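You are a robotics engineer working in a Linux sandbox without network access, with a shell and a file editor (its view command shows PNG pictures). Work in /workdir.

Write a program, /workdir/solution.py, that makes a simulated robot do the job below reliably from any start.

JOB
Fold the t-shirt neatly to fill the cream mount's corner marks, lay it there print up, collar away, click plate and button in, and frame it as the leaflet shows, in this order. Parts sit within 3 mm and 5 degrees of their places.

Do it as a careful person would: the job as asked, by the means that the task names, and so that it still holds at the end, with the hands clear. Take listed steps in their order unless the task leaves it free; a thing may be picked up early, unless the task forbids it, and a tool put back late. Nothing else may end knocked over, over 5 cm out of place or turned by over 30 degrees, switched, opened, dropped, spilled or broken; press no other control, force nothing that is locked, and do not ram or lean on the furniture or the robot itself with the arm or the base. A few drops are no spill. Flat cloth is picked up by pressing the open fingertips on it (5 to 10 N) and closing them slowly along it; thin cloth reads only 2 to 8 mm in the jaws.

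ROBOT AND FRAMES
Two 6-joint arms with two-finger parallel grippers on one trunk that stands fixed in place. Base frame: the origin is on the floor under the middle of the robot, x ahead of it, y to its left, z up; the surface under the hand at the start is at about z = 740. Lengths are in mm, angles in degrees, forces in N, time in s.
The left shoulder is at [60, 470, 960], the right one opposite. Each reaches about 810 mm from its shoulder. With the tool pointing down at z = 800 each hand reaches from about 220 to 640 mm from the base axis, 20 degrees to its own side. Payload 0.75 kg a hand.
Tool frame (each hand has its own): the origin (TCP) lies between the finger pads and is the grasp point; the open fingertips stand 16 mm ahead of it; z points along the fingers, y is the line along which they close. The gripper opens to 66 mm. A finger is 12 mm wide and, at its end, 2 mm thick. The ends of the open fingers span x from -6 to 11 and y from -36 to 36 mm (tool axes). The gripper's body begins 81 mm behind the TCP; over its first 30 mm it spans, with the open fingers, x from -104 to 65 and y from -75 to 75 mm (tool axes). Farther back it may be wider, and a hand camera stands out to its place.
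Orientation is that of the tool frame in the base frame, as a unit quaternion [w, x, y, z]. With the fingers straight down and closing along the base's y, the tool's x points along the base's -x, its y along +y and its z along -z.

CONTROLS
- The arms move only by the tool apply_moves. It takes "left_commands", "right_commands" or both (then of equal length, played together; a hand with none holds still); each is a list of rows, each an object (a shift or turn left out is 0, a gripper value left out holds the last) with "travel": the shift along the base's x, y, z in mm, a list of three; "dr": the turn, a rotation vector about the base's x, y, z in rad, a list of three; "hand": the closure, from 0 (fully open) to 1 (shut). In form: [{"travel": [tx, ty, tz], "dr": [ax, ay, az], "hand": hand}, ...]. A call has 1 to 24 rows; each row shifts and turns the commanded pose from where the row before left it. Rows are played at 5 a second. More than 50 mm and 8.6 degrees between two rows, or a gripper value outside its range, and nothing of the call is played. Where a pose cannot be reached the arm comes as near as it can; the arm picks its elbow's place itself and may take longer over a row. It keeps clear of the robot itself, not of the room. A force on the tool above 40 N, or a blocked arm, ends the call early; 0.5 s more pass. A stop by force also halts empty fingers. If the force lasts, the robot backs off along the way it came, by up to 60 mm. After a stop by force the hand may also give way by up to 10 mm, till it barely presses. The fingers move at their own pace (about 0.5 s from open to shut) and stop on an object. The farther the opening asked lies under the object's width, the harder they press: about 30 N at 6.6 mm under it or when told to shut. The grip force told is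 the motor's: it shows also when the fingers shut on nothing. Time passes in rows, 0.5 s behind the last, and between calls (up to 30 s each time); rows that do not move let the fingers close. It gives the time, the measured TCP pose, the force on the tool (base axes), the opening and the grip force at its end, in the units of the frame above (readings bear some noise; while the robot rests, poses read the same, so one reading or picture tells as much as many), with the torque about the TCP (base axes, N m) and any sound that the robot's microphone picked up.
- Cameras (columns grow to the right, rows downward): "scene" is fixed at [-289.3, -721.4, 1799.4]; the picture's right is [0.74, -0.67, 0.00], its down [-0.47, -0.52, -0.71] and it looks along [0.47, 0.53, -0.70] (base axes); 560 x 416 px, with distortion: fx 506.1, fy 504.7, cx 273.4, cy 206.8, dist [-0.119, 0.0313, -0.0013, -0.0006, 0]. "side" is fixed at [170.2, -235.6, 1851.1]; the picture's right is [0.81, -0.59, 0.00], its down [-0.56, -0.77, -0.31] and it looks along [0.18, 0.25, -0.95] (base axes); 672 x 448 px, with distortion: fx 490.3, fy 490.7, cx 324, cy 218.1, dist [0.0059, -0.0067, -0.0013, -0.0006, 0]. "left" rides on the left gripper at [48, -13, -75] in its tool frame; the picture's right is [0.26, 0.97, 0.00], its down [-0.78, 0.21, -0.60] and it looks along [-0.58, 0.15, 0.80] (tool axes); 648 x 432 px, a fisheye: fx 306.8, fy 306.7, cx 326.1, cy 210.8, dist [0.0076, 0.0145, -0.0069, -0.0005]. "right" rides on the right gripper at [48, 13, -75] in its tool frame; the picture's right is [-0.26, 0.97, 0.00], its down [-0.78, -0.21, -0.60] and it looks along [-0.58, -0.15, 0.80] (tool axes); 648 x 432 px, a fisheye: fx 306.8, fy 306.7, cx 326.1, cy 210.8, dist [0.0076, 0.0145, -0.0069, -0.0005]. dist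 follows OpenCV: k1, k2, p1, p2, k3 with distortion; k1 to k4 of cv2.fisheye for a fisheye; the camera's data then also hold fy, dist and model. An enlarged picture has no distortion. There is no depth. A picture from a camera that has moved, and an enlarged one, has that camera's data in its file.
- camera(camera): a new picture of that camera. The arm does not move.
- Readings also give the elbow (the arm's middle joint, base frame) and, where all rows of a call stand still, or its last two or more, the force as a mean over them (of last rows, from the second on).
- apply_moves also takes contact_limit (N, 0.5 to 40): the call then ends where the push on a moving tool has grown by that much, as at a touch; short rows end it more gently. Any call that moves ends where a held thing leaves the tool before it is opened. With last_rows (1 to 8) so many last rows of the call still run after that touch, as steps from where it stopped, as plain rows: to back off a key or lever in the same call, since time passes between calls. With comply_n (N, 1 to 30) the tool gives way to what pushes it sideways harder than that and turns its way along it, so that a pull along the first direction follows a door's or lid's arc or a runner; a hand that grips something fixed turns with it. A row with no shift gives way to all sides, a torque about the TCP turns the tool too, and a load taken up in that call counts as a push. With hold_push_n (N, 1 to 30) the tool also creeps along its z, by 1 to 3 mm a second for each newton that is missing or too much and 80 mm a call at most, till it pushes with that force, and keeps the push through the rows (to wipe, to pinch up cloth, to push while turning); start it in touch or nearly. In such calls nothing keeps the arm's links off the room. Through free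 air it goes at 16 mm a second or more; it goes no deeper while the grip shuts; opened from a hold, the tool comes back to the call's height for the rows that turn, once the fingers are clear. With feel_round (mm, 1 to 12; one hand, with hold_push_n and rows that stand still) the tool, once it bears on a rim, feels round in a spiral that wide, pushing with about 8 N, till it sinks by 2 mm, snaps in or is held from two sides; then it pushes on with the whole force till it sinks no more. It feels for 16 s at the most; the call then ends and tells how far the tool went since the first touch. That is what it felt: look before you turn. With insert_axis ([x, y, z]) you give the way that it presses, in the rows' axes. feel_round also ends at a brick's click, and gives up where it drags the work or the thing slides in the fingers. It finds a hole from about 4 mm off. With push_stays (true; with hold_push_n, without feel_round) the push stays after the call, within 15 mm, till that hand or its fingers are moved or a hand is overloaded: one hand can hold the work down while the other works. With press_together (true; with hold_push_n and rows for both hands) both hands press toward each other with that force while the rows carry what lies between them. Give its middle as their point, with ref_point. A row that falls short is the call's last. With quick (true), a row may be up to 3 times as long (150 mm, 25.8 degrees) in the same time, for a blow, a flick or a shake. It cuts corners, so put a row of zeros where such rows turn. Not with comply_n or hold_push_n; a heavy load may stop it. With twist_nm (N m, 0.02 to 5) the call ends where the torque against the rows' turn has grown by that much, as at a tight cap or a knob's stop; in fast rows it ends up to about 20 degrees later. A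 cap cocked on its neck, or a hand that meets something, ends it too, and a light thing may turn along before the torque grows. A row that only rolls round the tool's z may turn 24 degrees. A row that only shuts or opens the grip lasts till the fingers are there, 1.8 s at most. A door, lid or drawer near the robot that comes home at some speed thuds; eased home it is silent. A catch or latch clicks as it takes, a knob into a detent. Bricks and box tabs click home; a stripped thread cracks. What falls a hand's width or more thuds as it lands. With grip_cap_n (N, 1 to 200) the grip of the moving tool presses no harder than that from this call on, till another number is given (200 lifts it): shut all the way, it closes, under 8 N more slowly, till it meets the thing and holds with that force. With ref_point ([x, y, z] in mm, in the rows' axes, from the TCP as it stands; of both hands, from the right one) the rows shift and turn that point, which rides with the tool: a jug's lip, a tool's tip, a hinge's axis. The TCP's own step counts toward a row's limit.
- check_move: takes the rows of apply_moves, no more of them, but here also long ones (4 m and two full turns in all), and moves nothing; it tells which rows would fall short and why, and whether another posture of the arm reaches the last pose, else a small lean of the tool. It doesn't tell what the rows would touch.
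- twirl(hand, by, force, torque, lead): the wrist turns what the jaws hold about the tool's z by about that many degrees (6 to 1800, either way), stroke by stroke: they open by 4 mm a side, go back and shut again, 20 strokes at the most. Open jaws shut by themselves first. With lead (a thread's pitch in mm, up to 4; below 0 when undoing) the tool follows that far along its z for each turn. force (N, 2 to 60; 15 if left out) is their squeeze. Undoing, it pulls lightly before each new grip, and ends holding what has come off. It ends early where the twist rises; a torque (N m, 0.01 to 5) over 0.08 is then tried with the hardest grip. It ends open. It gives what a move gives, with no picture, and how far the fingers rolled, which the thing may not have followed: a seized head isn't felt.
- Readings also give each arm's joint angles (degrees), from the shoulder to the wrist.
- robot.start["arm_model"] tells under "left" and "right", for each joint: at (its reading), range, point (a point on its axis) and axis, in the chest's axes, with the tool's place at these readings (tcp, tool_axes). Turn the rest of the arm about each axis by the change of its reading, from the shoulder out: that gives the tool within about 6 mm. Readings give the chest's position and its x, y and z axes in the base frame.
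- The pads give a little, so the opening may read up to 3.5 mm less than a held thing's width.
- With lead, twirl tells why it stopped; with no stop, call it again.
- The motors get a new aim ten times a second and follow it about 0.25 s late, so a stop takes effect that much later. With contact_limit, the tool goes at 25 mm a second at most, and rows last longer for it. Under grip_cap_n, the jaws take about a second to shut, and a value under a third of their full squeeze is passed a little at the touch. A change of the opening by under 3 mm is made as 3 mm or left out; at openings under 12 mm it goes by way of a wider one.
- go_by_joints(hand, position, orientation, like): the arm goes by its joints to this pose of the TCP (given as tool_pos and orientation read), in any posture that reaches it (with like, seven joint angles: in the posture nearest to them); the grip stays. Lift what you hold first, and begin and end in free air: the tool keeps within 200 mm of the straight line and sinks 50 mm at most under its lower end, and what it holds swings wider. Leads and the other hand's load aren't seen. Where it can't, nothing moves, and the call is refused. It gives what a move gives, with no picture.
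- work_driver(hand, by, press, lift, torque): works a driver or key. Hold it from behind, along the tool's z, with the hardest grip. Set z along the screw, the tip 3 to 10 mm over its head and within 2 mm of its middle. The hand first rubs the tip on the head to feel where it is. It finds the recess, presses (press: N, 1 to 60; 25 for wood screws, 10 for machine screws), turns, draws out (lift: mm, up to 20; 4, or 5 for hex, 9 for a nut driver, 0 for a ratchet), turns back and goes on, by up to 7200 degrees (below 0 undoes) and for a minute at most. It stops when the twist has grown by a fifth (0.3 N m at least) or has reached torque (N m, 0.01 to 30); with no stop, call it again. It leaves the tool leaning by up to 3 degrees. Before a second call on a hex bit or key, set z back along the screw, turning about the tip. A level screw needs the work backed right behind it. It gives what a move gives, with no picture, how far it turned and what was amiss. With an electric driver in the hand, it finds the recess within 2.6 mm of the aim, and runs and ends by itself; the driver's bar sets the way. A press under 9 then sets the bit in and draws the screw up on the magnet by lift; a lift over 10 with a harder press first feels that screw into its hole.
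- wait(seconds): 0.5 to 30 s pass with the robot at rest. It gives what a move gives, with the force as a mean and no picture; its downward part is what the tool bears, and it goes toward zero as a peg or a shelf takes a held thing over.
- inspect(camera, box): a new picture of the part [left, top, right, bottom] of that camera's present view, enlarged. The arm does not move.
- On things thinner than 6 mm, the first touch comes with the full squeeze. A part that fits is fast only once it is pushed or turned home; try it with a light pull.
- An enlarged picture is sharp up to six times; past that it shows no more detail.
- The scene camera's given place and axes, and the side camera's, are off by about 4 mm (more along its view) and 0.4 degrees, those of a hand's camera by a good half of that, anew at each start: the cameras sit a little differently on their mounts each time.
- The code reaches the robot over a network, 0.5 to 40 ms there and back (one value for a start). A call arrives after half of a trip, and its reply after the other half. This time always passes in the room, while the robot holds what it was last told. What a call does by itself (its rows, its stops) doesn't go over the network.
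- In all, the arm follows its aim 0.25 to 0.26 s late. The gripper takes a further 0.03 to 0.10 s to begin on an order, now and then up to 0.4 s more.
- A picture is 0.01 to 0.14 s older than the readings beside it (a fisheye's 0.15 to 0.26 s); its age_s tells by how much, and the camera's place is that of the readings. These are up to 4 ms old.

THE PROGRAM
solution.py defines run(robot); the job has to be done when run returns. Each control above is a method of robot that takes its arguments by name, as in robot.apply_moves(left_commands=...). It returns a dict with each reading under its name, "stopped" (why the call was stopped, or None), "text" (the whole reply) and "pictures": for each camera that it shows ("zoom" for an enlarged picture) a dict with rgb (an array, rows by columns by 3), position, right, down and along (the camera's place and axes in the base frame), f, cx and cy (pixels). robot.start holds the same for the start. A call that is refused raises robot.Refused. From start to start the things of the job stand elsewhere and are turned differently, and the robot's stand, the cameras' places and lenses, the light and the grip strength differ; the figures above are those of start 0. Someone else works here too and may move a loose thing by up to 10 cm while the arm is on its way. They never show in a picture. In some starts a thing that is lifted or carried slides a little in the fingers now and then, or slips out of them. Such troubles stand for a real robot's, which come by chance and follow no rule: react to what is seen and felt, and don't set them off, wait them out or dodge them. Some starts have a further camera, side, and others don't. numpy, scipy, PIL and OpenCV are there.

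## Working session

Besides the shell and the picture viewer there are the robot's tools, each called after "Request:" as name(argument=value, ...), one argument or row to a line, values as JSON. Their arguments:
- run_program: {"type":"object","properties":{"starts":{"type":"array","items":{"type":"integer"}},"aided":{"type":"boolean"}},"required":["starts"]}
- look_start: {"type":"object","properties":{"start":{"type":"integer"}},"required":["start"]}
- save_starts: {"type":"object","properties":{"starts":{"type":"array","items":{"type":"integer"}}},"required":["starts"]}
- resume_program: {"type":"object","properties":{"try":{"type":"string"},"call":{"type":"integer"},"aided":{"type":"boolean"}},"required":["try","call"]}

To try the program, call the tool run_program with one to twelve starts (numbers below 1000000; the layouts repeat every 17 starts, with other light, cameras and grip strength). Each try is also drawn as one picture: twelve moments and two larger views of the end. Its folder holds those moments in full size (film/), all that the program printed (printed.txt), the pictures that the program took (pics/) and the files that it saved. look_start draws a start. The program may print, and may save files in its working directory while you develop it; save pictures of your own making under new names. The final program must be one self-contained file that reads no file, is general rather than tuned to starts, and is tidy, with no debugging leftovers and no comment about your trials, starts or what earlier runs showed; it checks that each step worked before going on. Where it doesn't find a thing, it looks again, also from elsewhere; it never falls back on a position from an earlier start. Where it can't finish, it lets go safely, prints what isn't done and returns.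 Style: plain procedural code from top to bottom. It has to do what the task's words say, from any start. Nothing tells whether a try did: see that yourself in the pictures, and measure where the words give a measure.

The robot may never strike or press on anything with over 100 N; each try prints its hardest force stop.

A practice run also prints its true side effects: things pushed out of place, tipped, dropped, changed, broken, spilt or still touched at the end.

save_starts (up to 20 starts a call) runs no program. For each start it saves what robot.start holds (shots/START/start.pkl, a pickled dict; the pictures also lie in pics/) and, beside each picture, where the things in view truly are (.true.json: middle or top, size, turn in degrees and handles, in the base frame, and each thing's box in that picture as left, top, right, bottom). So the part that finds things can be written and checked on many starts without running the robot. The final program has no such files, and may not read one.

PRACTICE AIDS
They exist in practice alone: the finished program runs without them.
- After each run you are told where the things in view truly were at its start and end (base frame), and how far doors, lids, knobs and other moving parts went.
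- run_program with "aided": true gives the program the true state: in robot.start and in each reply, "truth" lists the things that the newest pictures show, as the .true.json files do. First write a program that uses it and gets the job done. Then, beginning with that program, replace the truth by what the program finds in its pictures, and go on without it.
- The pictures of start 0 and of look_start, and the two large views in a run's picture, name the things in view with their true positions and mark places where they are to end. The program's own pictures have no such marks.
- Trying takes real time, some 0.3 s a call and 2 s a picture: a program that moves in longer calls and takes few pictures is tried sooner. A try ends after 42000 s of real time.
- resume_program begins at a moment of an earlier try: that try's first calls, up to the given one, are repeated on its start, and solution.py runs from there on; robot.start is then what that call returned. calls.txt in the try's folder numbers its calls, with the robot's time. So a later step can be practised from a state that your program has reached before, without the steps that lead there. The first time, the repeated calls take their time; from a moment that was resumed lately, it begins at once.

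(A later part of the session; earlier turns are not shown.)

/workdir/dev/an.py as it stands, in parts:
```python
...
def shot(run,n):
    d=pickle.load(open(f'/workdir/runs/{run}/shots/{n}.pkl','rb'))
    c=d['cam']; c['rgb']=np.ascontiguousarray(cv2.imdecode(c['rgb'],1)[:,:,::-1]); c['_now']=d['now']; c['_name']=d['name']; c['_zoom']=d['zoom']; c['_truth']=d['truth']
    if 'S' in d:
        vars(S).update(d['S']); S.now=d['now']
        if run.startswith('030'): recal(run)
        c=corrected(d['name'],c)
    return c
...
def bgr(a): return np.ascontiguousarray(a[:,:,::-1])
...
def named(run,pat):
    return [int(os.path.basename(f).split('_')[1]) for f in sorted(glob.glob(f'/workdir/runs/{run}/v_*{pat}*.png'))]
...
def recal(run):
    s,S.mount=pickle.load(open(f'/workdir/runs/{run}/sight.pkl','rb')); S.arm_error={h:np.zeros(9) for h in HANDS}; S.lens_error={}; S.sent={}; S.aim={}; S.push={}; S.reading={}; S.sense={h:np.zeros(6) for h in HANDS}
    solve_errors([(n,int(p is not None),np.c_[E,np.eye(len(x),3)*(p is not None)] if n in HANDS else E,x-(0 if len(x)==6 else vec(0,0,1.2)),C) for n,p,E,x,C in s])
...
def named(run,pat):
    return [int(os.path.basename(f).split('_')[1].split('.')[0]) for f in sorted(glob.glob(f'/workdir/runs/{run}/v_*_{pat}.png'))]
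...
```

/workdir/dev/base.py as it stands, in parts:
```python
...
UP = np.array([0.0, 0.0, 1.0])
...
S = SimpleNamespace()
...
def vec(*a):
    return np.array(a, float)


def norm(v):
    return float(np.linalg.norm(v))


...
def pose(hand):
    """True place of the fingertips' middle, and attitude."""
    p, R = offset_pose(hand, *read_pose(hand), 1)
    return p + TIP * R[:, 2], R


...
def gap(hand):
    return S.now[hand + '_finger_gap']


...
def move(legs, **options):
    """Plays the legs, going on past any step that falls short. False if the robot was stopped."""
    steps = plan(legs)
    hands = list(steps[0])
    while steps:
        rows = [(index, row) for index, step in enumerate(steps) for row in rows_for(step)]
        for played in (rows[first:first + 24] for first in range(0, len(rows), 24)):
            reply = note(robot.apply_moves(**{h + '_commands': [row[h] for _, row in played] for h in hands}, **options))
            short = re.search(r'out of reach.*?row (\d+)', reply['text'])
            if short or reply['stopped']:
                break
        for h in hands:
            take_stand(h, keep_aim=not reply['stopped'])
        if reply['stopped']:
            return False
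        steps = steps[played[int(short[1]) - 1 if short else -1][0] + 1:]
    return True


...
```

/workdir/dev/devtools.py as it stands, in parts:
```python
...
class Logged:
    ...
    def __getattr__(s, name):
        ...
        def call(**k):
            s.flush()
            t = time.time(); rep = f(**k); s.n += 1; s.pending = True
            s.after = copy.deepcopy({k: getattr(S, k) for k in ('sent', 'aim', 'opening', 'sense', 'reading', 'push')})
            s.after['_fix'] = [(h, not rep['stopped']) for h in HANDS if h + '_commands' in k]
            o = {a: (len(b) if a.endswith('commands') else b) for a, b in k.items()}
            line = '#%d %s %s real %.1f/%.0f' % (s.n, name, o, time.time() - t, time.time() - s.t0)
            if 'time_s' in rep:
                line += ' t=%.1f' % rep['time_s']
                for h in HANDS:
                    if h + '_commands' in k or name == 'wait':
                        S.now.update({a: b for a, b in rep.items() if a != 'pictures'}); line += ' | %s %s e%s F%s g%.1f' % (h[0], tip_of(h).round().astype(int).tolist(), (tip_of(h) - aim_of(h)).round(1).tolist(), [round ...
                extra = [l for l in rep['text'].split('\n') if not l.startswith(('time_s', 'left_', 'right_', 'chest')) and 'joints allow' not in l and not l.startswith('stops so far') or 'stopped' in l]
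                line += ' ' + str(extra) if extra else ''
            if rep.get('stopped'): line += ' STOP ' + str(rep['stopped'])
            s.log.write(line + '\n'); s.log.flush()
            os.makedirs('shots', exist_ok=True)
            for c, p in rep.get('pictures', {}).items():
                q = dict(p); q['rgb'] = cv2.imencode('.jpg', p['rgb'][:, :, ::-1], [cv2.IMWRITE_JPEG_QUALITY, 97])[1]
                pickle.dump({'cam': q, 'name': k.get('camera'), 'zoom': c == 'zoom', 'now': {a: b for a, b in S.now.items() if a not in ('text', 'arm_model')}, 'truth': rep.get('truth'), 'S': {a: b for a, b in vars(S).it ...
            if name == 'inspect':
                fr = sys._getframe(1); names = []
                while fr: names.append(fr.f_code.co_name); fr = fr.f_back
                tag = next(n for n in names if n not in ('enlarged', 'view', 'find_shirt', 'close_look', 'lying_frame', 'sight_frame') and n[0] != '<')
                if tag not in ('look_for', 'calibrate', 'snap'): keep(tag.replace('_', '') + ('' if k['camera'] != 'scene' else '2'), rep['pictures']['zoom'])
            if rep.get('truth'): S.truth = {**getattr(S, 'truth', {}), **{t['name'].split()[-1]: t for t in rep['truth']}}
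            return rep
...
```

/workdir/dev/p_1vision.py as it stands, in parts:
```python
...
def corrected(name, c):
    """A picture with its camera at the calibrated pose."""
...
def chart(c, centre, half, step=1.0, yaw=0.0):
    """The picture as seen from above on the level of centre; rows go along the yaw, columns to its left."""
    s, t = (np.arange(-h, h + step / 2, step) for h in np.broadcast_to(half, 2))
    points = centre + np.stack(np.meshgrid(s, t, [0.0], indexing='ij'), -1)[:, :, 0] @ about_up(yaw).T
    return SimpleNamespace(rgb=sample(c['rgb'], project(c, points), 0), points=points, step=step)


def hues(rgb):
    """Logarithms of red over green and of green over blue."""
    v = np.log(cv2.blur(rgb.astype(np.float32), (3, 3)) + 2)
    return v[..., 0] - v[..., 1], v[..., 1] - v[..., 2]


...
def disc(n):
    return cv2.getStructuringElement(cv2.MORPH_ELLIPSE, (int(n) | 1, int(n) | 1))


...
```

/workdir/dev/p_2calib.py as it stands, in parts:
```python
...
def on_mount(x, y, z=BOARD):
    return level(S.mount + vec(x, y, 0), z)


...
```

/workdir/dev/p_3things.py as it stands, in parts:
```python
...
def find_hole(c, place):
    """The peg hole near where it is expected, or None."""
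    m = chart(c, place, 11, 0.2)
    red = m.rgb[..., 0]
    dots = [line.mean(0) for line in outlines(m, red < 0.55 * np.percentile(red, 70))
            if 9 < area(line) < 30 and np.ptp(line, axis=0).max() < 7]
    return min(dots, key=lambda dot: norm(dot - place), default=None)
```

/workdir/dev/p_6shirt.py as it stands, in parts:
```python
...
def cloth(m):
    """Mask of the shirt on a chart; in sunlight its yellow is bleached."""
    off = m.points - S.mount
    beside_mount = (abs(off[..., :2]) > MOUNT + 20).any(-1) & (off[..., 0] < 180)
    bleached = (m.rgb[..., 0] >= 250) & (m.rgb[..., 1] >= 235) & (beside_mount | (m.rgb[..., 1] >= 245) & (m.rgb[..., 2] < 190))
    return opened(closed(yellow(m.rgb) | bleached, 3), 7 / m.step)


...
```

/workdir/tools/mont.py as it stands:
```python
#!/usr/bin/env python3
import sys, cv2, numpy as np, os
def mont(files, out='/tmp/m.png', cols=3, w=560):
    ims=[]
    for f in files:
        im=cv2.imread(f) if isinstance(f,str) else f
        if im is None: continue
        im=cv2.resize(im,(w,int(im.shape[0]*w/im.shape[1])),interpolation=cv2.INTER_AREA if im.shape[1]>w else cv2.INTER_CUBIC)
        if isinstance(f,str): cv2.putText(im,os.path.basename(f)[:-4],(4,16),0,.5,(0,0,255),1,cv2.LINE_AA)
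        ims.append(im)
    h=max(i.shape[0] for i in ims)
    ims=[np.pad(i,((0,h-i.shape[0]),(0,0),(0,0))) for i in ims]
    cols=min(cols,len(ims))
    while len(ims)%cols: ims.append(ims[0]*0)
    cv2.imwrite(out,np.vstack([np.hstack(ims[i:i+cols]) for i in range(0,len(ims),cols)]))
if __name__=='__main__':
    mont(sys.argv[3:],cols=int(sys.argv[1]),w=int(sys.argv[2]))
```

View /tmp/m.png

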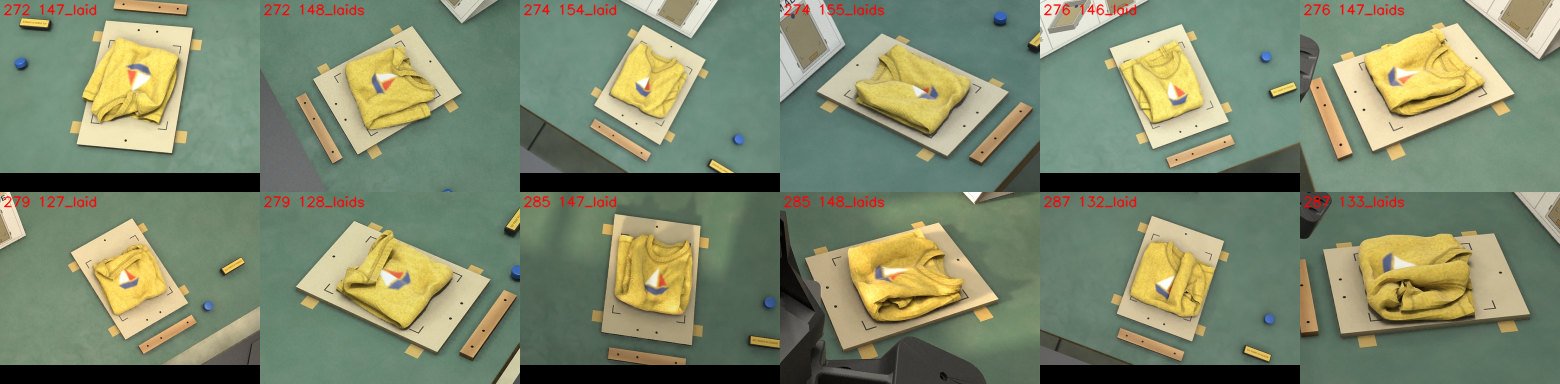

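```bash
cd /workdir; grep -l feel_round runs/*/log.txt runs/*/calls.txt 2>/dev/null | head -20; grep -h feel_round runs/*/log.txt | sed -E "s/apply_moves//; s/_commands//g; s/'//g" | cut -c1-420 | head -24; tools/g 45 '^(held|hole|try|placed|pressed|part)' 29[02] | cut -c1-150 | head -70
```

```text
runs/031_start221/log.txt
runs/031_start222/log.txt
runs/031_start224/log.txt
runs/031_start226/log.txt
runs/031_start227/log.txt
runs/031_start231/log.txt
runs/031_start234/log.txt
#68  {right: 3, hold_push_n: 25, feel_round: 3, insert_axis: [0, 0, -1]} real 63.4/273 t=88.5 | r [530.8, -245.0, 749.7] F[-1, 1, 10] g22.2 [the right tool went since the first touch: [0.2, 0.1, 0.0]]
#97  {right: 3, hold_push_n: 25, feel_round: 3, insert_axis: [0, 0, -1]} real 18.6/373 t=118.7 | r [291.3, -243.8, 749.4] F[2, 2, 2] g19.1 [the right tool went since the first touch: [0.1, 0.1, -8.9], heard: snap, stopped in row 3 (right hand): it sank and bears again, or is held from two sides; the commanded pose is now the measured one] STOP stopped in row 3 (right hand): it sank and bears again, or is held from tw
#67  {right: 3, hold_push_n: 25, feel_round: 3, insert_axis: [0, 0, -1]} real 62.6/282 t=90.2 | r [632.1, -245.4, 756.6] F[-12, -6, 14] g22.2 [the right tool went since the first touch: [-0.4, 0.3, -0.3]]
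#96  {right: 3, hold_push_n: 25, feel_round: 3, insert_axis: [0, 0, -1]} real 64.7/435 t=133.3 | r [403.9, -252.9, 764.3] F[-15, -4, 10] g8.6 [the right tool went since the first touch: [0.5, 0.6, -0.3]]
#66  {right: 3, hold_push_n: 25, feel_round: 3, insert_axis: [0, 0, -1]} real 60.5/268 t=86.6 | r [587.7, -194.2, 752.9] F[-7, -3, 12] g22.0 [the right tool went since the first touch: [0.3, 1.0, -0.1]]
#49  {right: 3, hold_push_n: 25, feel_round: 3, insert_axis: [0, 0, -1]} real 62.4/212 t=67.4 | r [591.3, -301.1, 756.5] F[-9, -5, 14] g22.0 [the right tool went since the first touch: [0.5, 0.3, -0.3]]
#65  {right: 3, hold_push_n: 25, feel_round: 3, insert_axis: [0, 0, -1]} real 58.4/268 t=89.0 | r [588.4, -296.3, 756.4] F[2, 0, 10] g22.1 [the right tool went since the first touch: [0.5, 0.3, -0.2]]
#64  {right: 3, hold_push_n: 25, feel_round: 3, insert_axis: [0, 0, -1]} real 64.1/263 t=88.2 | r [637.0, -240.5, 756.2] F[-14, -6, 13] g22.0 [the right tool went since the first touch: [0.8, -0.1, -0.2]]
#66  {right: 3, hold_push_n: 25, feel_round: 3, insert_axis: [0, 0, -1]} real 58.3/267 t=88.2 | r [580.6, -294.0, 758.3] F[-10, -4, 10] g21.6 [the right tool went since the first touch: [-0.1, 0.0, -1.0]]
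== 045_start290
part plate [ 83.4 131.9 6.1] [ 0.1 -0.6] -100.1
held plate [-0.7 -0.6 -3.5] [-5.8 -0.4 -6.7] [-10. -1.2 2. ]
held plate [-5.8 -0.4 -6.7] [-5.6 -0.6 -7.2] [-11.1 -0. 2. ]
part button [-146.3 -116.7 6.3] [0. 0.] 19.2
held button [ 0. 1. -6.5] [-0.4 0.4 -5.9] [-0. -0. -0.]
held button [-0.4 0.4 -5.9] [-0.4 0.3 -6.3] [-0. 0. -0.]
part plate [-105.6 -247.1 3.6] [35.4 -0.9] -92.3
held plate [-0.1 1.1 -4.6] [ 0.4 0.4 -5. ] [ 5.8 -0. -0.1]
hole [-0.2 -0.7]
try [0. 0.] [ 1.2 -0.4 -4.8] 0
placed plate (([-0.3, -1. , 0.2]), 0.9, -89.6)
pressed 17 [-1.2 0.9 -0.1] 1
placed plate (([-0.3, -1.1, -0.8]), 1.2, -89.7)
part button [ -8.6 -260.7 4.8] [ 6.4 -29. ] -77.5
held button [-0.1 0. -5.5] [ 0. 0.3 -6.2] [-0. -0. -0.]
held button [ 0. 0.3 -6.2] [-0.8 -0.1 -3.7] [ 0. -0. 0.]
hole [0.4 0.4]
try [0. 0.] [ 0.3 0.6 -2.2] 1
try [1. 0.8] [ 3. 2.1 -2. ] 1
try [-0.2 1.3] [ 0.7 3.2 -3.1] 1
try [-1.2 0.5] [ 0.5 -0.4 -3.5] 1
placed button (([ 5.7, 1.2, -9.1]), 0.0, 21.3)
part button [125.1 1.5 -1.2] [0. 0.] 21.3
held button [ 1. -0.8 2.5] [ 3.5 0.2 -8.1] [ 0. -0. 0.]
held button [ 3.5 0.2 -8.1] [ 3.5 0.3 -8.2] [ 0. -0. 0.]
hole [-0.4 0.3]
try [0. 0.] [ 1.5 -0.3 -3.7] 1
placed button (([ 5.1, 1.3, -8.2]), 0.0, 21.3)
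part button [127.2 1.6 -0.7] [0. 0.] 21.3
held button [ 2.9 -1.5 2.8] [ 7.3 0.2 -8.4] [-0. -0. -0.]
held button [ 7.3 0.2 -8.4] [ 7.2 0.2 -8.9] [-0. -0. -0.]
hole None
try [0. 0.] [ 2.1 1.5 -3.1] 1
try [1. 0.8] [ 2.4 1.1 -3.8] 1
placed button (([ 5.5, 1.2, -8.6]), 0.0, 21.3)
part button [122.4 -1.4 2.4] [-29.9 2.9] -5.4
held button [ 5.3 -0.4 -1.5] [ 4.3 -0.4 -2.8] [0. 0. 0.]
held button [ 4.3 -0.4 -2.8] [ 4.6 0.1 -4.3] [ 0. -0. -0.]
hole [0.1 0.5]
try [0. 0.] [-0.2 1.9 -4.2] 1
placed button (([ 5.8, 0.9, -8.8]), 0.0, 21.3)
part button [125.9 1.7 -5.2] [0. 0.] 21.3
held button [ 3.7 -0.9 5.9] [ 6.2 0.1 -8.6] [-0. -0. 0.]
held button [ 6.2 0.1 -8.6] [ 6.7 0.1 -8.4] [0. 0. 0.]
hole None
try [0. 0.] [ 3.6 0. -2.6] 1
try [1. 0.8] [ 0.7 0.9 -6. ] 1
placed button (([ 5.4, 1.5, -8.5]), 0.0, 21.3)
Not done: click the button in, set the frame (the button did not click in).
== 045_start292
part plate [-62.6 115.9 7.6] [0.4 1. ] 90.3
held plate [-0.8 0. -6.3] [-2.3 0.3 -6.5] [0.3 0.7 0.2]
held plate [-2.3 0.3 -6.5] [-2.2 0.8 -6.2] [ 0.1 -0.1 0.3]
part plate [-102.4 -245.9 5.2] [35.8 -0.3] 89.8
held plate [-0. -1.2 -6.8] [-1.4 -0.6 -7. ] [-3.2 -1.1 -0.3]
hole [ 0.3 -1.1]
try [0. 0.] [-0.1 -0.5 -6. ] 0
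placed plate (([ 0.6, -1.6, -0.1]), 2.0, -89.4)
pressed 17 [-0.6 -1.2 -0.4] 1
placed plate (([ 0.3, -1.7, -1. ]), 2.0, -89.3)
part button [-184.9 -138.6 7.4] [0. 0.] 31.7
held button [ 0.4 1.1 -6.5] [-0.4 0.3 -7.5] [ 0. -0. 0.]
held button [-0.4 0.3 -7.5] [ 0.1 0.2 -7.3] [ 0. -0. -0.]
hole [ 0.2 -0.9]
try [0. 0.] [ 1.2 1. -1.2] 1
try [1. 0.8] [ 2.4 2.7 -0.8] 1
try [-0.2 1.3] [ 1. 2.3 -0.6] 1
try [-1.2 0.5] [ 1.6 1.8 -0.6] 1
try [-1. -0.8] [ 1.4 -0.2 -0.6] 1
```

```bash
cd /workdir; cat > /tmp/a.py <<'E'
exec(open('/workdir/dev/an.py').read())
MT={0:(410,-247),1:(510,-248),2:(510,-348),3:(460,-198),4:(510,-448),5:(460,-298),8:(460,-498),9:(510,-248),12:(460,-198),13:(460,-298),14:(560,-398),15:(460,-298)}
ims=[]
for s in (290,291,292,301,302):
    run='045_start%d'%s
    for n in named(run,'sightheld')+named(run,'sightpart'):
        c=shot(run,n); t=[t for t in c['_truth'] if 'button' in t['name']]
        if not t or n not in named(run,'sightheld') or gap('right')<20.5: continue
        tip,R=pose('right'); off=S.mount-vec(*MT[s%17],749)
        print(s,n,'rel',(vec(*t[0]['centre'])+off-tip)@R,'tilt',t[0]['tilt'],'hand lean %.0f'%np.degrees(np.arccos(-R[2,2])),'gap',gap('right'),'tip',tip-S.mount)
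        im=bgr(c['rgb']); cv2.putText(im,'%d %d tilt %d'%(s,n,t[0]['tilt']),(5,30),0,1,(0,0,255),2); ims.append(im)
mont(ims[:24],cols=6,w=260)
E
python3 /tmp/a.py;  tools/g 45 '^(held|hole|try|placed|pressed|part)' 292 | cut -c1-150 | tail -n 16
```

```text
290 64 rel [1.3 0.9 0. ] tilt 0 hand lean 10 gap 22.0 tip [-146.5 -116.5   52.3]
290 69 rel [ 1.3  0.6 -0.4] tilt 1 hand lean 10 gap 22.0 tip [  -8.7 -251.6   12.8]
290 190 rel [ 1.2 -0.5  1.7] tilt 33 hand lean 23 gap 21.7 tip [ -10.1 -256.6   52.1]
290 195 rel [1.9 1.2 1.4] tilt 8 hand lean 17 gap 21.7 tip [159.7  14.4  21.9]
290 234 rel [ 6.6  0.5 -3.5] tilt 1 hand lean 11 gap 22.3 tip [129.8   4.1  59.8]
290 239 rel [ 6.4  0.6 -2.6] tilt 7 hand lean 17 gap 22.3 tip [158.6  16.   12.4]
290 266 rel [10.2  0.5 -4. ] tilt 1 hand lean 11 gap 22.3 tip [132.2   4.5  59. ]
290 271 rel [ 9.2  0.5 -3.8] tilt 9 hand lean 19 gap 22.3 tip [165.5  17.2  18.5]
290 304 rel [ 6.6  1.1 -1.3] tilt 7 hand lean 22 gap 22.3 tip [119.4  -4.7  32.3]
290 309 rel [ 6.   0.8 -1.6] tilt 4 hand lean 17 gap 22.3 tip [159.   15.5  19.3]
290 333 rel [ 8.6  0.3 -2.9] tilt 1 hand lean 10 gap 22.3 tip [126.4   2.1  55.6]
290 338 rel [ 9.   0.5 -3.7] tilt 10 hand lean 19 gap 22.3 tip [165.3  17.1  17.5]
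291 78 rel [0.6 2.7 2.1] tilt 1 hand lean 10 gap 21.8 tip [-136.8  217.4   52.2]
291 83 rel [1.1 0.3 0.5] tilt 1 hand lean 9 gap 21.8 tip [  -7.1 -249.6   10.7]
291 300 rel [-1.3  0.5 -3.6] tilt 176 hand lean 9 gap 22.4 tip [ -72.8 -202.3   51.3]
291 305 rel [ 1.9  0.9 -7.5] tilt 172 hand lean 10 gap 22.4 tip [160.4   5.8  17. ]
291 339 rel [-0.7  1.5 -7.6] tilt 180 hand lean 10 gap 22.1 tip [127.9  -7.3  48.4]
291 344 rel [ 0.3  1.4 -7.5] tilt 179 hand lean 11 gap 22.1 tip [159.9  10.   17.7]
291 381 rel [-1.2  1.5 -7.9] tilt 179 hand lean 10 gap 22.4 tip [122.5  -6.5  49.1]
291 386 rel [-0.4  1.5 -7.1] tilt 180 hand lean 10 gap 22.4 tip [157.2   6.8  14. ]
291 422 rel [-1.3  1.  -7.6] tilt 179 hand lean 10 gap 22.4 tip [123.2  -3.   48.3]
291 427 rel [-0.1  0.9 -7.4] tilt 180 hand lean 10 gap 22.4 tip [158.3   9.4  14.7]
292 161 rel [0.7 2.1 0.2] tilt 1 hand lean 10 gap 21.8 tip [-187.3 -138.5   53.3]
292 166 rel [1.3 1.1 0. ] tilt 0 hand lean 10 gap 21.8 tip [157.6  19.6  20.3]
301 192 rel [-0.5  3.3  3.2] tilt 1 hand lean 9 gap 21.5 tip [-159.1 -131.4   52.1]
301 197 rel [-0.5  1.2  2.6] tilt 16 hand lean 12 gap 21.5 tip [158.7  18.5  20.5]
301 240 rel [ 1.5  2.9 -4.5] tilt 93 hand lean 9 gap 22.8 tip [-110.3  106.    53.8]
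301 245 rel [ 3.5  2.4 -4. ] tilt 92 hand lean 10 gap 22.5 tip [151.8  22.8  16.7]
302 77 rel [-0.3 -0.8  0.9] tilt 0 hand lean 10 gap 21.9 tip [-154.9  222.1   53.8]
302 82 rel [ 0.4  1.2 -0.1] tilt 1 hand lean 11 gap 21.9 tip [  -4.9 -252.2   13. ]
302 420 rel [-0.7  1.3  2.3] tilt 0 hand lean 10 gap 21.5 tip [ -11.3 -249.1   52.1]
302 425 rel [-1.7 -0.2  2.3] tilt 1 hand lean 10 gap 21.5 tip [155.   12.5  17.9]
302 501 rel [-1.2  1.   2. ] tilt 11 hand lean 11 gap 21.5 tip [ -10.7 -249.7   14.7]
302 520 rel [ 1.4  1.6 -4. ] tilt 33 hand lean 10 gap 22.2 tip [ -14.2 -253.    54.3]
302 525 rel [-0.7 -0.1 -4.4] tilt 33 hand lean 10 gap 22.2 tip [165.   11.1  11.5]
302 605 rel [ 0.3  1.6 -4.4] tilt 32 hand lean 10 gap 22.2 tip [  -6.3 -252.7    5.7]
302 627 rel [-0.8  0.5  1. ] tilt 33 hand lean 24 gap 21.9 tip [  -9.3 -249.    53.6]
302 632 rel [-1.4  0.7  0.9] tilt 8 hand lean 2 gap 21.7 tip [156.9  11.9  18.9]
held button [-0.4 0.3 -7.5] [ 0.1 0.2 -7.3] [ 0. -0. -0.]
hole [ 0.2 -0.9]
try [0. 0.] [ 1.2 1. -1.2] 1
try [1. 0.8] [ 2.4 2.7 -0.8] 1
try [-0.2 1.3] [ 1. 2.3 -0.6] 1
try [-1.2 0.5] [ 1.6 1.8 -0.6] 1
try [-1. -0.8] [ 1.4 -0.2 -0.6] 1
try [ 0.2 -1.3] [ 0.8 -2.2 -0.5] 1
try [ 1.2 -0.5] [ 3.5 0.3 -0.8] 1
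try [0.7 2.3] [ 1.4 2.5 -0.7] 1
try [-1.6 1.8] [-2.7 3.7 -0.5] 1
try [-2.3 -0.5] [-2. -1.1 -3.3] 1
placed button (([ 1.7, -0.2, -1.6]), 0.0, 27.5)
pressed 17 [0.5 0.6 1.3] 1
placed button (([ 2.3, 0.2, -4.8]), 0.0, 27.5)
Done.
```

View /tmp/m.png

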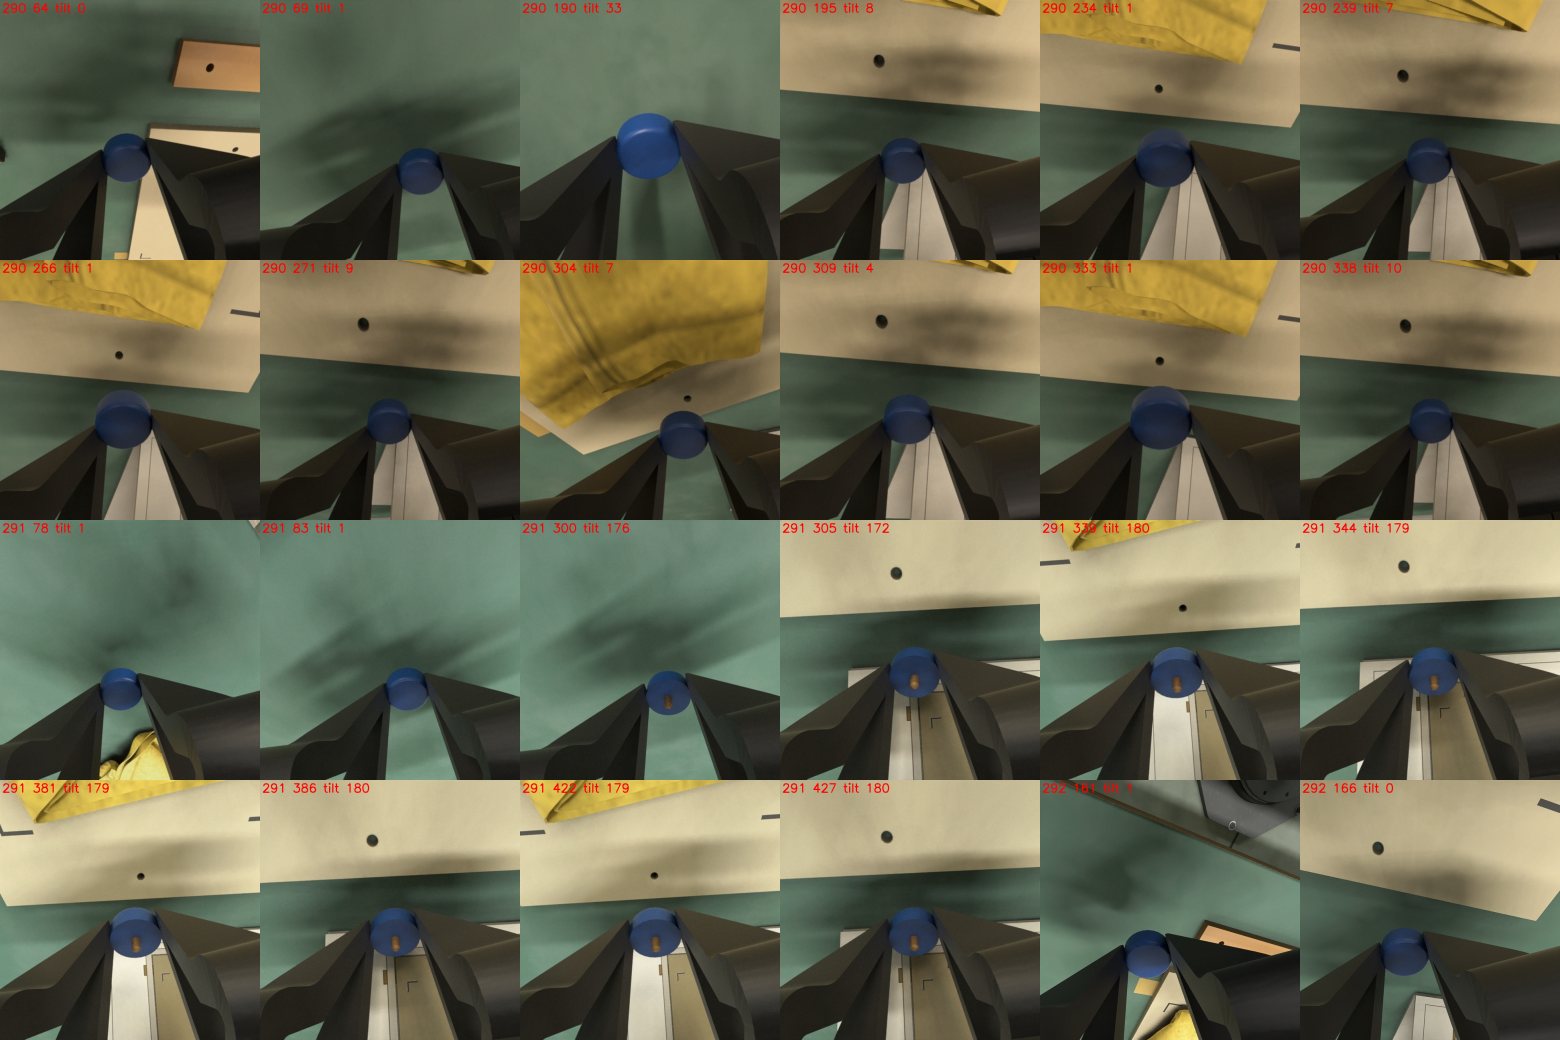

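```bash
cd /workdir; cat > /tmp/a.py <<'E'
exec(open('/workdir/dev/an.py').read())
for s in (291,294,301,290,302):
    run='045_start%d'%s; last={}
    ns=sorted(int(os.path.basename(f)[:-4]) for f in glob.glob(f'/workdir/runs/{run}/shots/*.pkl'))
    for n in ns:
        if s==302 and n>430: break
        d=pickle.load(open(f'/workdir/runs/{run}/shots/{n}.pkl','rb'))
        for t in d['truth'] or []:
            k=t['name'].split()[-1]
            if k in ('button',):
                st=(t['centre'],t['tilt'])
                if k not in last or norm(vec(*st[0])-last[k][0])>2.5 or abs(st[1]-last[k][1])>5: print(s,n,k,st,end=' | ')
                last[k]=st
    print()
E
python3 /tmp/a.py | sed 's/\.0//g; s/ button//g'; W=150 tools/l 45 291 | grep -A14 -E '^#(83|26[0-9]|28[0-9]) ' | grep -v inspect | cut -c1-130 | head -70
```

```text
291 2 ([371, -127, 748], 0) | 291 77 ([371, -129, 799], 1) | 291 82 ([502, -597, 759], 1) | 291 88 ([500, -600, 749], 0) | 291 299 ([438, -550, 804], 176) | 291 304 ([667, -342, 773], 172) | 291 314 ([632, -349, 758], 180) | 291 327 ([636, -347, 758], 180) | 291 338 ([637, -354, 805], 180) | 291 343 ([668, -337, 774], 179) | 291 353 ([628, -349, 758], 180) | 291 368 ([631, -349, 758], 180) | 291 380 ([632, -353, 806], 179) | 291 385 ([666, -340, 770], 180) | 291 395 ([628, -347, 758], 180) | 291 410 ([635, -348, 758], 180) | 291 421 ([633, -350, 805], 179) | 291 426 ([667, -338, 771], 180) | 291 436 ([630, -349, 758], 180) | 
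294 2 ([318, -327, 748], 33) | 294 60 ([320, -329, 802], 33) | 294 65 ([454, -551, 757], 6) | 294 72 ([468, -553, 748], 33) | 294 83 ([500, -556, 748], 29) | 294 90 ([511, -557, 747], 31) | 294 101 ([535, -559, 747], 31) | 294 108 ([545, -560, 748], 32) | 294 114 ([554, -561, 747], 31) | 294 119 ([563, -562, 747], 31) | 294 126 ([583, -564, 747], 31) | 294 132 ([592, -565, 748], 31) | 294 135 ([602, -566, 748], 32) | 294 143 ([613, -567, 747], 31) | 294 146 ([624, -568, 748], 30) | 294 157 ([634, -569, 748], 29) | 
301 2 ([302, -327, 748], 0) | 301 191 ([300, -326, 798], 1) | 301 196 ([619, -178, 767], 16) | 301 220 ([349, -89, 752], 95) | 301 239 ([346, -92, 807], 93) | 301 244 ([607, -175, 769], 92) | 301 254 ([173, -641, 1033], 88) | 301 261 ([-536, -1662, 14], 145) | 301 263 ([-546, -1670, 9], 180) | 
290 2 ([363, -365, 748], 0) | 290 63 ([362, -364, 801], 0) | 290 68 ([500, -499, 762], 1) | 290 75 ([500, -505, 748], 33) | 290 189 ([499, -503, 800], 33) | 290 194 ([668, -233, 769], 8) | 290 217 ([629, -248, 752], 0) | 290 233 ([633, -246, 811], 1) | 290 238 ([662, -234, 762], 7) | 290 248 ([629, -248, 752], 0) | 290 265 ([632, -247, 810], 1) | 290 270 ([666, -234, 768], 9) | 290 284 ([629, -248, 752], 0) | 290 303 ([623, -251, 780], 7) | 290 308 ([663, -234, 768], 4) | 290 318 ([629, -248, 752], 0) | 290 332 ([628, -249, 806], 1) | 290 337 ([666, -234, 767], 10) | 290 350 ([629, -247, 752], 0) | 
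302 2 ([306, -74, 748], 0) | 302 76 ([306, -76, 802], 0) | 302 81 ([455, -549, 762], 1) | 302 89 ([452, -547, 749], 0) | 302 419 ([450, -546, 799], 0) | 302 424 ([617, -285, 765], 1) | 
held button [ 0.6 0.1 -6.8] [ 1.4 0.4 -7.4] [-0. 0. -0.]
#84 {right: 1} real 3.3/277 t=85.6 | r [503, -598, 758] e[-0.4, 0.1, -0.1] F[3, 0, 2] g21.8
#85 {right: 5} real 5.2/283 t=87.1 | r [502, -599, 749] e[-1.5, -1.5, 1.9] F[2, 0, 6] g21.8
#86 {right: 4} real 3.3/286 t=88.7 | r [500, -600, 744] e[-2.7, -1.8, -3.0] F[-10, 2, 3] g38.1
#87 {right: 12} real 5.7/292 t=91.6 | r [172, -638, 1041] e[1.7, 1.7, 1.4] F[0, 1, -5] g38.1
#90 {left: 2, right: 2} real 2.0/296 t=92.6 | l [170, 640, 1040] e[-0.0, -0.3, -0.3] F[1, 4, 3] g25.8 | r [169, -639, 1039] e[-0.8
heap [426.6 9.5 745. ] 48.4 [-3.9 -5.1 -5. ] [169. 0.3 -5. ] [1.2 3.6]
#92 {left: 16} real 8.8/305 t=96.7 | l [442, 6, 830] e[0.8, 1.1, -0.2] F[-12, 17, -1] g34.7
moved 0
#94 {left: 3} real 3.8/310 t=97.9 | l [444, 3, 755] e[-1.0, -0.2, -0.6] F[1, -1, 4] g34.7
--
#260 camera {camera: right} real 1.2/2710
words 0.4
placed plate (([-0.1, -1. , 1.1]), 1.9, -90.1)
#262 {right: 2} real 1.5/2713 t=348.3 | r [393, -345, 768] e[1.9, 0.3, 3.4] F[1, 0, 3] g0.0
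#263 {right: 1} real 1.1/2714 t=349.1 | r [389, -346, 763] e[-2.8, -0.4, -1.9] F[2, 2, 6] g0.0
#264 {right: 1} real 1.1/2715 t=349.8 | r [389, -349, 763] e[-2.4, -3.7, -1.9] F[-8, -1, 1] g0.0
#265 {right: 1} real 0.9/2716 t=350.5 | r [392, -346, 764] e[0.7, -0.8, -0.7] F[-5, -2, -1] g0.0
#266 {right: 11} real 4.2/2720 t=353.2 | r [393, -345, 760] e[1.5, 0.1, 1.2] F[-3, -1, 7] g0.0 [heard: snap]
pressed 17 [1.5 0.1 1.2] 1
#267 {right: 3} real 1.6/2722 t=354.4 | r [388, -348, 799] e[-4.0, -2.4, -4.5] F[-2, -1, -7] g40.0
#268 camera {camera: right} real 0.9/2723
words 0.39
placed plate (([-0.5, -1.1, 0.1]), 1.2, -89.8)
#270 {right: 19} real 5.2/2729 t=358.9 | r [171, -638, 1041] e[0.9, 2.1, 0.9] F[-4, 5, -6] g40.0
#272 {right: 1} real 1.1/2731 t=359.8 | r [170, -640, 1039] e[-0.2, -0.1, -1.2] F[0, 1, 2] g40.0
#273 {right: 9} real 2.9/2734 t=362.1 | r [489, -594, 816] e[-1.5, -0.3, -1.8] F[-10, 2, 2] g40.0
#274 {right: 1} real 1.0/2735 t=362.8 | r [490, -595, 816] e[-0.0, -1.2, -1.8] F[-6, 1, -3] g40.0
#275 camera {camera: right} real 0.9/2736
part button [ -11.1 -251.9 7.1] [0. 0.] -16.0
#277 {right: 2} real 1.8/2738 t=364.1 | r [495, -597, 766] e[-1.9, 1.0, 0.2] F[-9, 3, 2] g37.0
#278 {right: 1} real 1.0/2739 t=364.8 | r [496, -600, 764] e[-1.2, -1.7, -1.9] F[-9, 3, 4] g37.0
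#279 {right: 1} real 0.9/2740 t=365.5 | r [496, -599, 764] e[-1.0, -1.0, -1.4] F[-3, 2, -2] g37.0
#280 {right: 2} real 1.2/2741 t=366.4 | r [498, -600, 751] e[-1.8, -1.4, 1.4] F[-9, 4, 3] g37.0
#281 {right: 1} real 0.8/2742 t=367.1 | r [499, -601, 749] e[-0.2, -1.9, -0.8] F[-9, 3, 4] g37.0
#282 {right: 1} real 0.9/2743 t=367.9 | r [499, -599, 748] e[-0.7, -0.7, -1.9] F[8, -4, -2] g37.0
#283 {right: 1} real 0.8/2744 t=368.6 | r [497, -599, 748] e[-2.2, 0.0, -2.3] F[10, -4, -7] g37.0
#284 {right: 1} real 1.4/2745 t=369.8 | r [499, -598, 749] e[-0.3, 0.3, -0.8] F[-1, 2, -5] g0.0
#285 {right: 3} real 1.5/2747 t=370.9 | r [499, -602, 810] e[-0.8, -3.6, -0.0] F[-2, 2, -6] g44.8
#286 {right: 11} real 3.1/2750 t=373.7 | r [170, -637, 1042] e[-0.1, 3.3, 1.6] F[0, 2, -5] g44.8
#288 {right: 1} real 0.9/2752 t=374.4 | r [169, -640, 1040] e[-1.1, -0.4, 0.3] F[-2, 6, -5] g44.8
#289 {right: 9} real 3.0/2755 t=376.9 | r [429, -544, 814] e[-1.7, -0.4, -3.9] F[-8, 0, 2] g41.7
#290 {right: 1} real 0.9/2756 t=377.6 | r [429, -545, 815] e[-2.0, -0.8, -3.4] F[-2, -1, -6] g41.7
#291 camera {camera: right} real 0.9/2756
part button [ -70.3 -202.7 2.6] [0. 0.] -11.3
#293 {right: 2} real 2.0/2759 t=379.4 | r [439, -550, 764] e[1.3, -1.0, 2.7] F[-6, 3, 3] g37.8
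#294 {right: 1} real 1.1/2761 t=380.1 | r [437, -550, 761] e[-0.7, -1.1, -0.6] F[-7, 2, 3] g37.8
#295 {right: 2} real 1.1/2762 t=381.0 | r [438, -551, 744] e[-2.5, -1.2, -1.2] F[-8, 3, 3] g37.8
#296 {right: 1} real 0.9/2763 t=381.7 | r [440, -551, 745] e[-0.4, -1.2, -0.5] F[-7, 0, 1] g37.8
#297 {right: 1} real 1.8/2764 t=382.9 | r [442, -550, 746] e[1.4, -1.0, -0.1] F[6, -3, 0] g22.4
#298 {right: 4} real 2.1/2767 t=384.3 | r [438, -549, 800] e[-2.5, 0.4, -2.7] F[-2, 0, -7] g22.4
#299 camera {camera: right} real 0.8/2767
held button [ 0.4 0.6 -6.3] [-0.8 0.5 -6.8] [-0. -0. -0.]
#301 {right: 1} real 1.2/2769 t=385.1 | r [442, -551, 804] e[1.5, -1.7, 1.4] F[9, -2, -4] g22.4
```

```bash
cd /workdir; cat > /tmp/a.py <<'E'
exec(open('/workdir/dev/an.py').read())
ims=[]
for s,ns in ((290,(218,234,249,63+1,190)),(292,(166,)),(302,(425,)),(301,(197,))):
    run='045_start%d'%s
    for n in ns+((named(run,'sightpart')[-1],) if s==292 else ()):
        c=shot(run,n); t=[t for t in c['_truth'] if 'button' in t['name']][0]
        m=chart(c,vec(*t['centre'])+8*UP,26,0.2)
        w=hues(m.rgb)[1]
        im=bgr(np.clip(m.rgb*1.5,0,255).astype(np.uint8))
        k=np.zeros_like(im); k[w<0.05]=(0,90,0); k[w<0]=(0,0,200); k[w<-0.05]=(0,200,200); k[w<-0.1]=(200,0,0); k[w<-0.2]=(255,255,255); k[m.rgb[...,2]<=40]//=3
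        ims+= [im,k]
mont(ims,cols=6,w=260)
E
python3 /tmp/a.py
```

```text
(no output)
```

View /tmp/m.png

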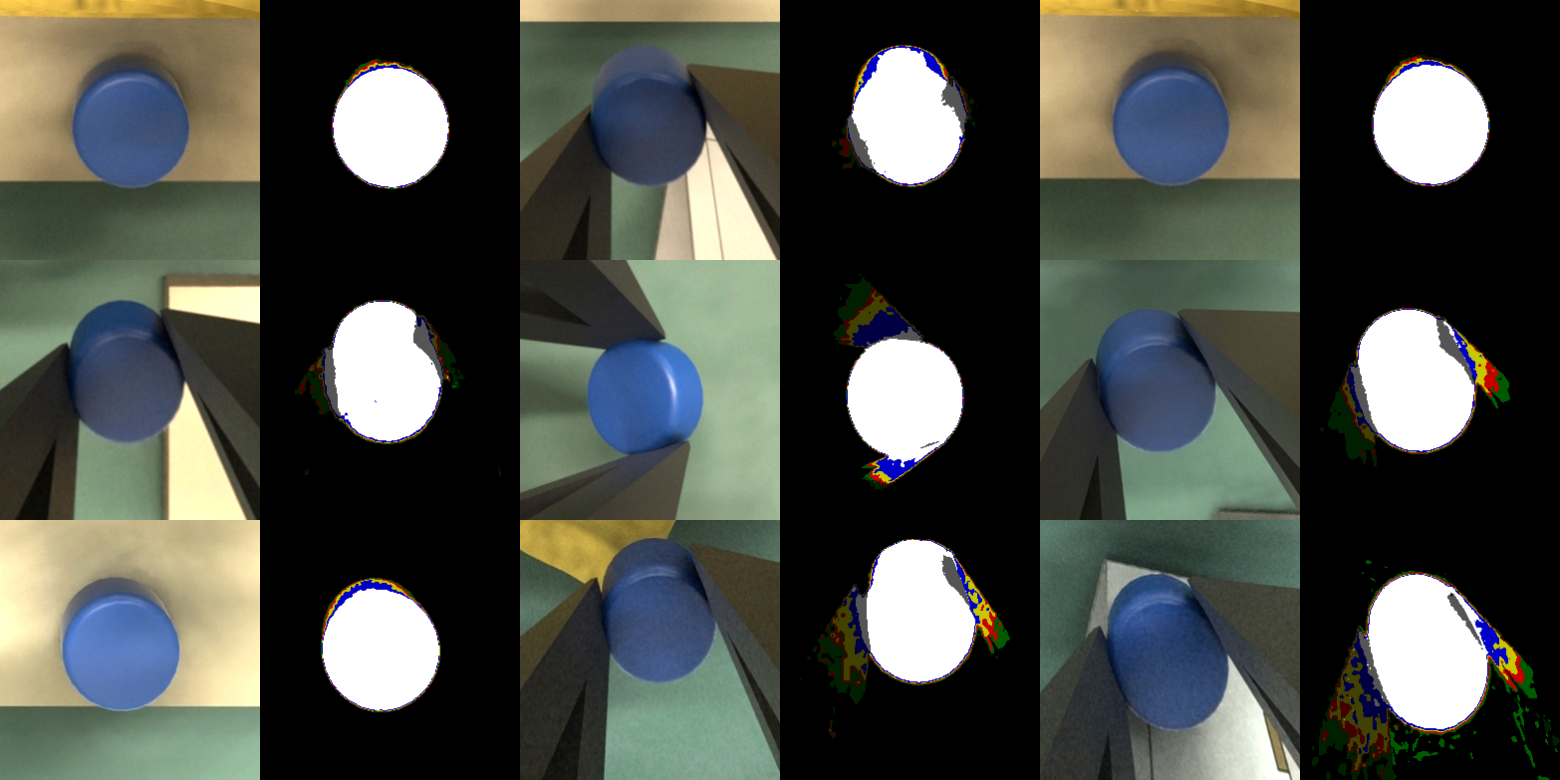

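```bash
cd /workdir; cat > /tmp/a.py <<'E'
exec(open('/workdir/dev/an.py').read())
ims=[]
for s in (293,294,298):
    run='045_start%d'%s
    for n in sorted(named(run,'findheap')[-2:]+named(run,'hasmoved')[-1:]+named(run,'held')):
        c=shot(run,n); m=chart(c,vec(450,30,745),(230,260),1.5); im=bgr(m.rgb); k=cloth(m); im[k^(cv2.erode(k.astype(np.uint8),disc(3))>0)]=(0,0,255)
        im=np.ascontiguousarray(im[::-1,::-1]); cv2.putText(im,'%d %d'%(s,n),(5,20),0,.6,(0,0,255),1); ims.append(im)
mont(ims,cols=5,w=310)
for s in (289,290,291,292,293,294,297,301,302,304):
    run='045_start%d'%s
    st=pickle.load(open(f'/workdir/runs/{run}/state/30.pkl','rb'))
    c=shot(run,6); vars(S).update({k:st[k] for k in ('mount','lens_error','arm_error')}); c=corrected('right',c)
    out=[]
    for x,y in ((-119,20),(-119,-20),(-177,55),(-177,15),(-177,-65)):
        h=find_hole(c,on_mount(x,y)); out.append(None if h is None else (h-S.mount)[:2])
    print(s,*out)
E
python3 /tmp/a.py; tools/g 45 '^(heap|moved|pinch|scoop|hem|flat|caught)' 29[348] | cut -c1-150
```

```text
289 [-119.    20.5] [-119.2  -19.5] None [-176.5   15.3] None
290 [-118.4   20.4] None [-176.    55.4] [-176.    15.3] None
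291 None [-118.8  -19.5] [-176.5   55.5] [-176.5   15.4] None
292 [-119.1   19.8] [-119.   -20.1] [-176.8   55.2] [-176.9   15. ] [-176.8  -65.1]
293 [-118.7   19.9] [-118.5  -20. ] [-176.3   55.3] [-176.3   15.1] [-176.5  -65.1]
294 [-119.7   20.1] [-119.6  -19.9] [-177.3   55.1] [-177.3   15.1] [-177.3  -65. ]
297 None [-119.   -20.5] [-176.7   54.4] [-176.7   14.3] [-176.7  -65.8]
301 [-118.5   19.8] [-118.8  -20.1] [-176.2   54.9] [-176.1   14.9] [-176.4  -64.9]
302 [-118.6   20.2] [-118.9  -19.7] [-176.3   55.2] [-176.4   15.3] [-176.3  -64.6]
304 None None None None None
== 045_start293
heap [ 410.3 -178.8 745. ] 62.3 [-2.7 -5. -5. ] [166.7 0.3 -5. ] [1.3 4.3]
pinch [(left, ([499.3, -51.1, 745.1]), ([4.4, 0.9, 5.9]), 10, 2.6)]
heap [385.2 -31.7 745. ] 62.2 [-8.6 -9. -5. ] [174.9 8.1 -5. ] [2.4 6.3]
moved 136
heap [385.2 -31.8 745. ] 62.3 [-8.3 -8.8 -5. ] [175.2 8.3 -5. ] [2.5 6.4]
moved 136
heap [385.1 -31.5 745. ] 62.3 [-8.5 -9.1 -5. ] [174.6 8.1 -5. ] [2.5 6.3]
moved 135
Not done: fold the shirt, lay it on the mount, click the plate in, click the button in, set the frame (the hem could not be taken).
== 045_start294
heap [ 389.6 -107.5 745. ] 77.1 [-2.5 -2. -5. ] [174.9 0.6 -5. ] [1.3 4.9]
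pinch [(left, ([441.1, 47.7, 741. ]), ([-2. , -2.1, 2.6]), 13, 4.2)]
heap [355.8 0.7 745. ] 70.4 [-5.5 -3.2 -5. ] [178.4 4. -5. ] [1.3 4.8]
moved 114
heap [355.6 0.6 745. ] 70.3 [-4.8 -2.9 -5. ] [178.1 4.2 -5. ] [1.3 4.8]
moved 114
heap [355.7 0.7 745. ] 70.3 [-5.6 -3.2 -5. ] [178.3 4.1 -5. ] [1.3 4.8]
moved 115
Not done: fold the shirt, lay it on the mount, click the plate in, click the button in, set the frame (the hem could not be taken).
== 045_start298
heap [472.4 -33.8 745. ] 74.9 [-0.8 -0.7 -5. ] [171.2 0.4 -5. ] [1.1 3.5]
moved 0
pinch [(left, ([488.5, -32.4, 744. ]), ([ 4.1, 4.7, -0.5]), 4, 2.0)]
scoop (8, 14, 766, 38) [ 2.9 -0.7 4.8] 4.2
hem 1.6 4.2
caught (([ 1.3, -2.6, 5.8]), ([ 43.3, 15.4, -21.2]), ([-4.2, 0.3, -3.3]))
flat [205.6 35.9 745. ] -23.9 55690 [ 31.1 77.1 104.2] [[119, 135, 127, 135, 129], [-87, 107, 135, 83, -17]]
Not done: fold the shirt, lay it on the mount, click the plate in, click the button in, set the frame (the shirt does not lie flat).
```

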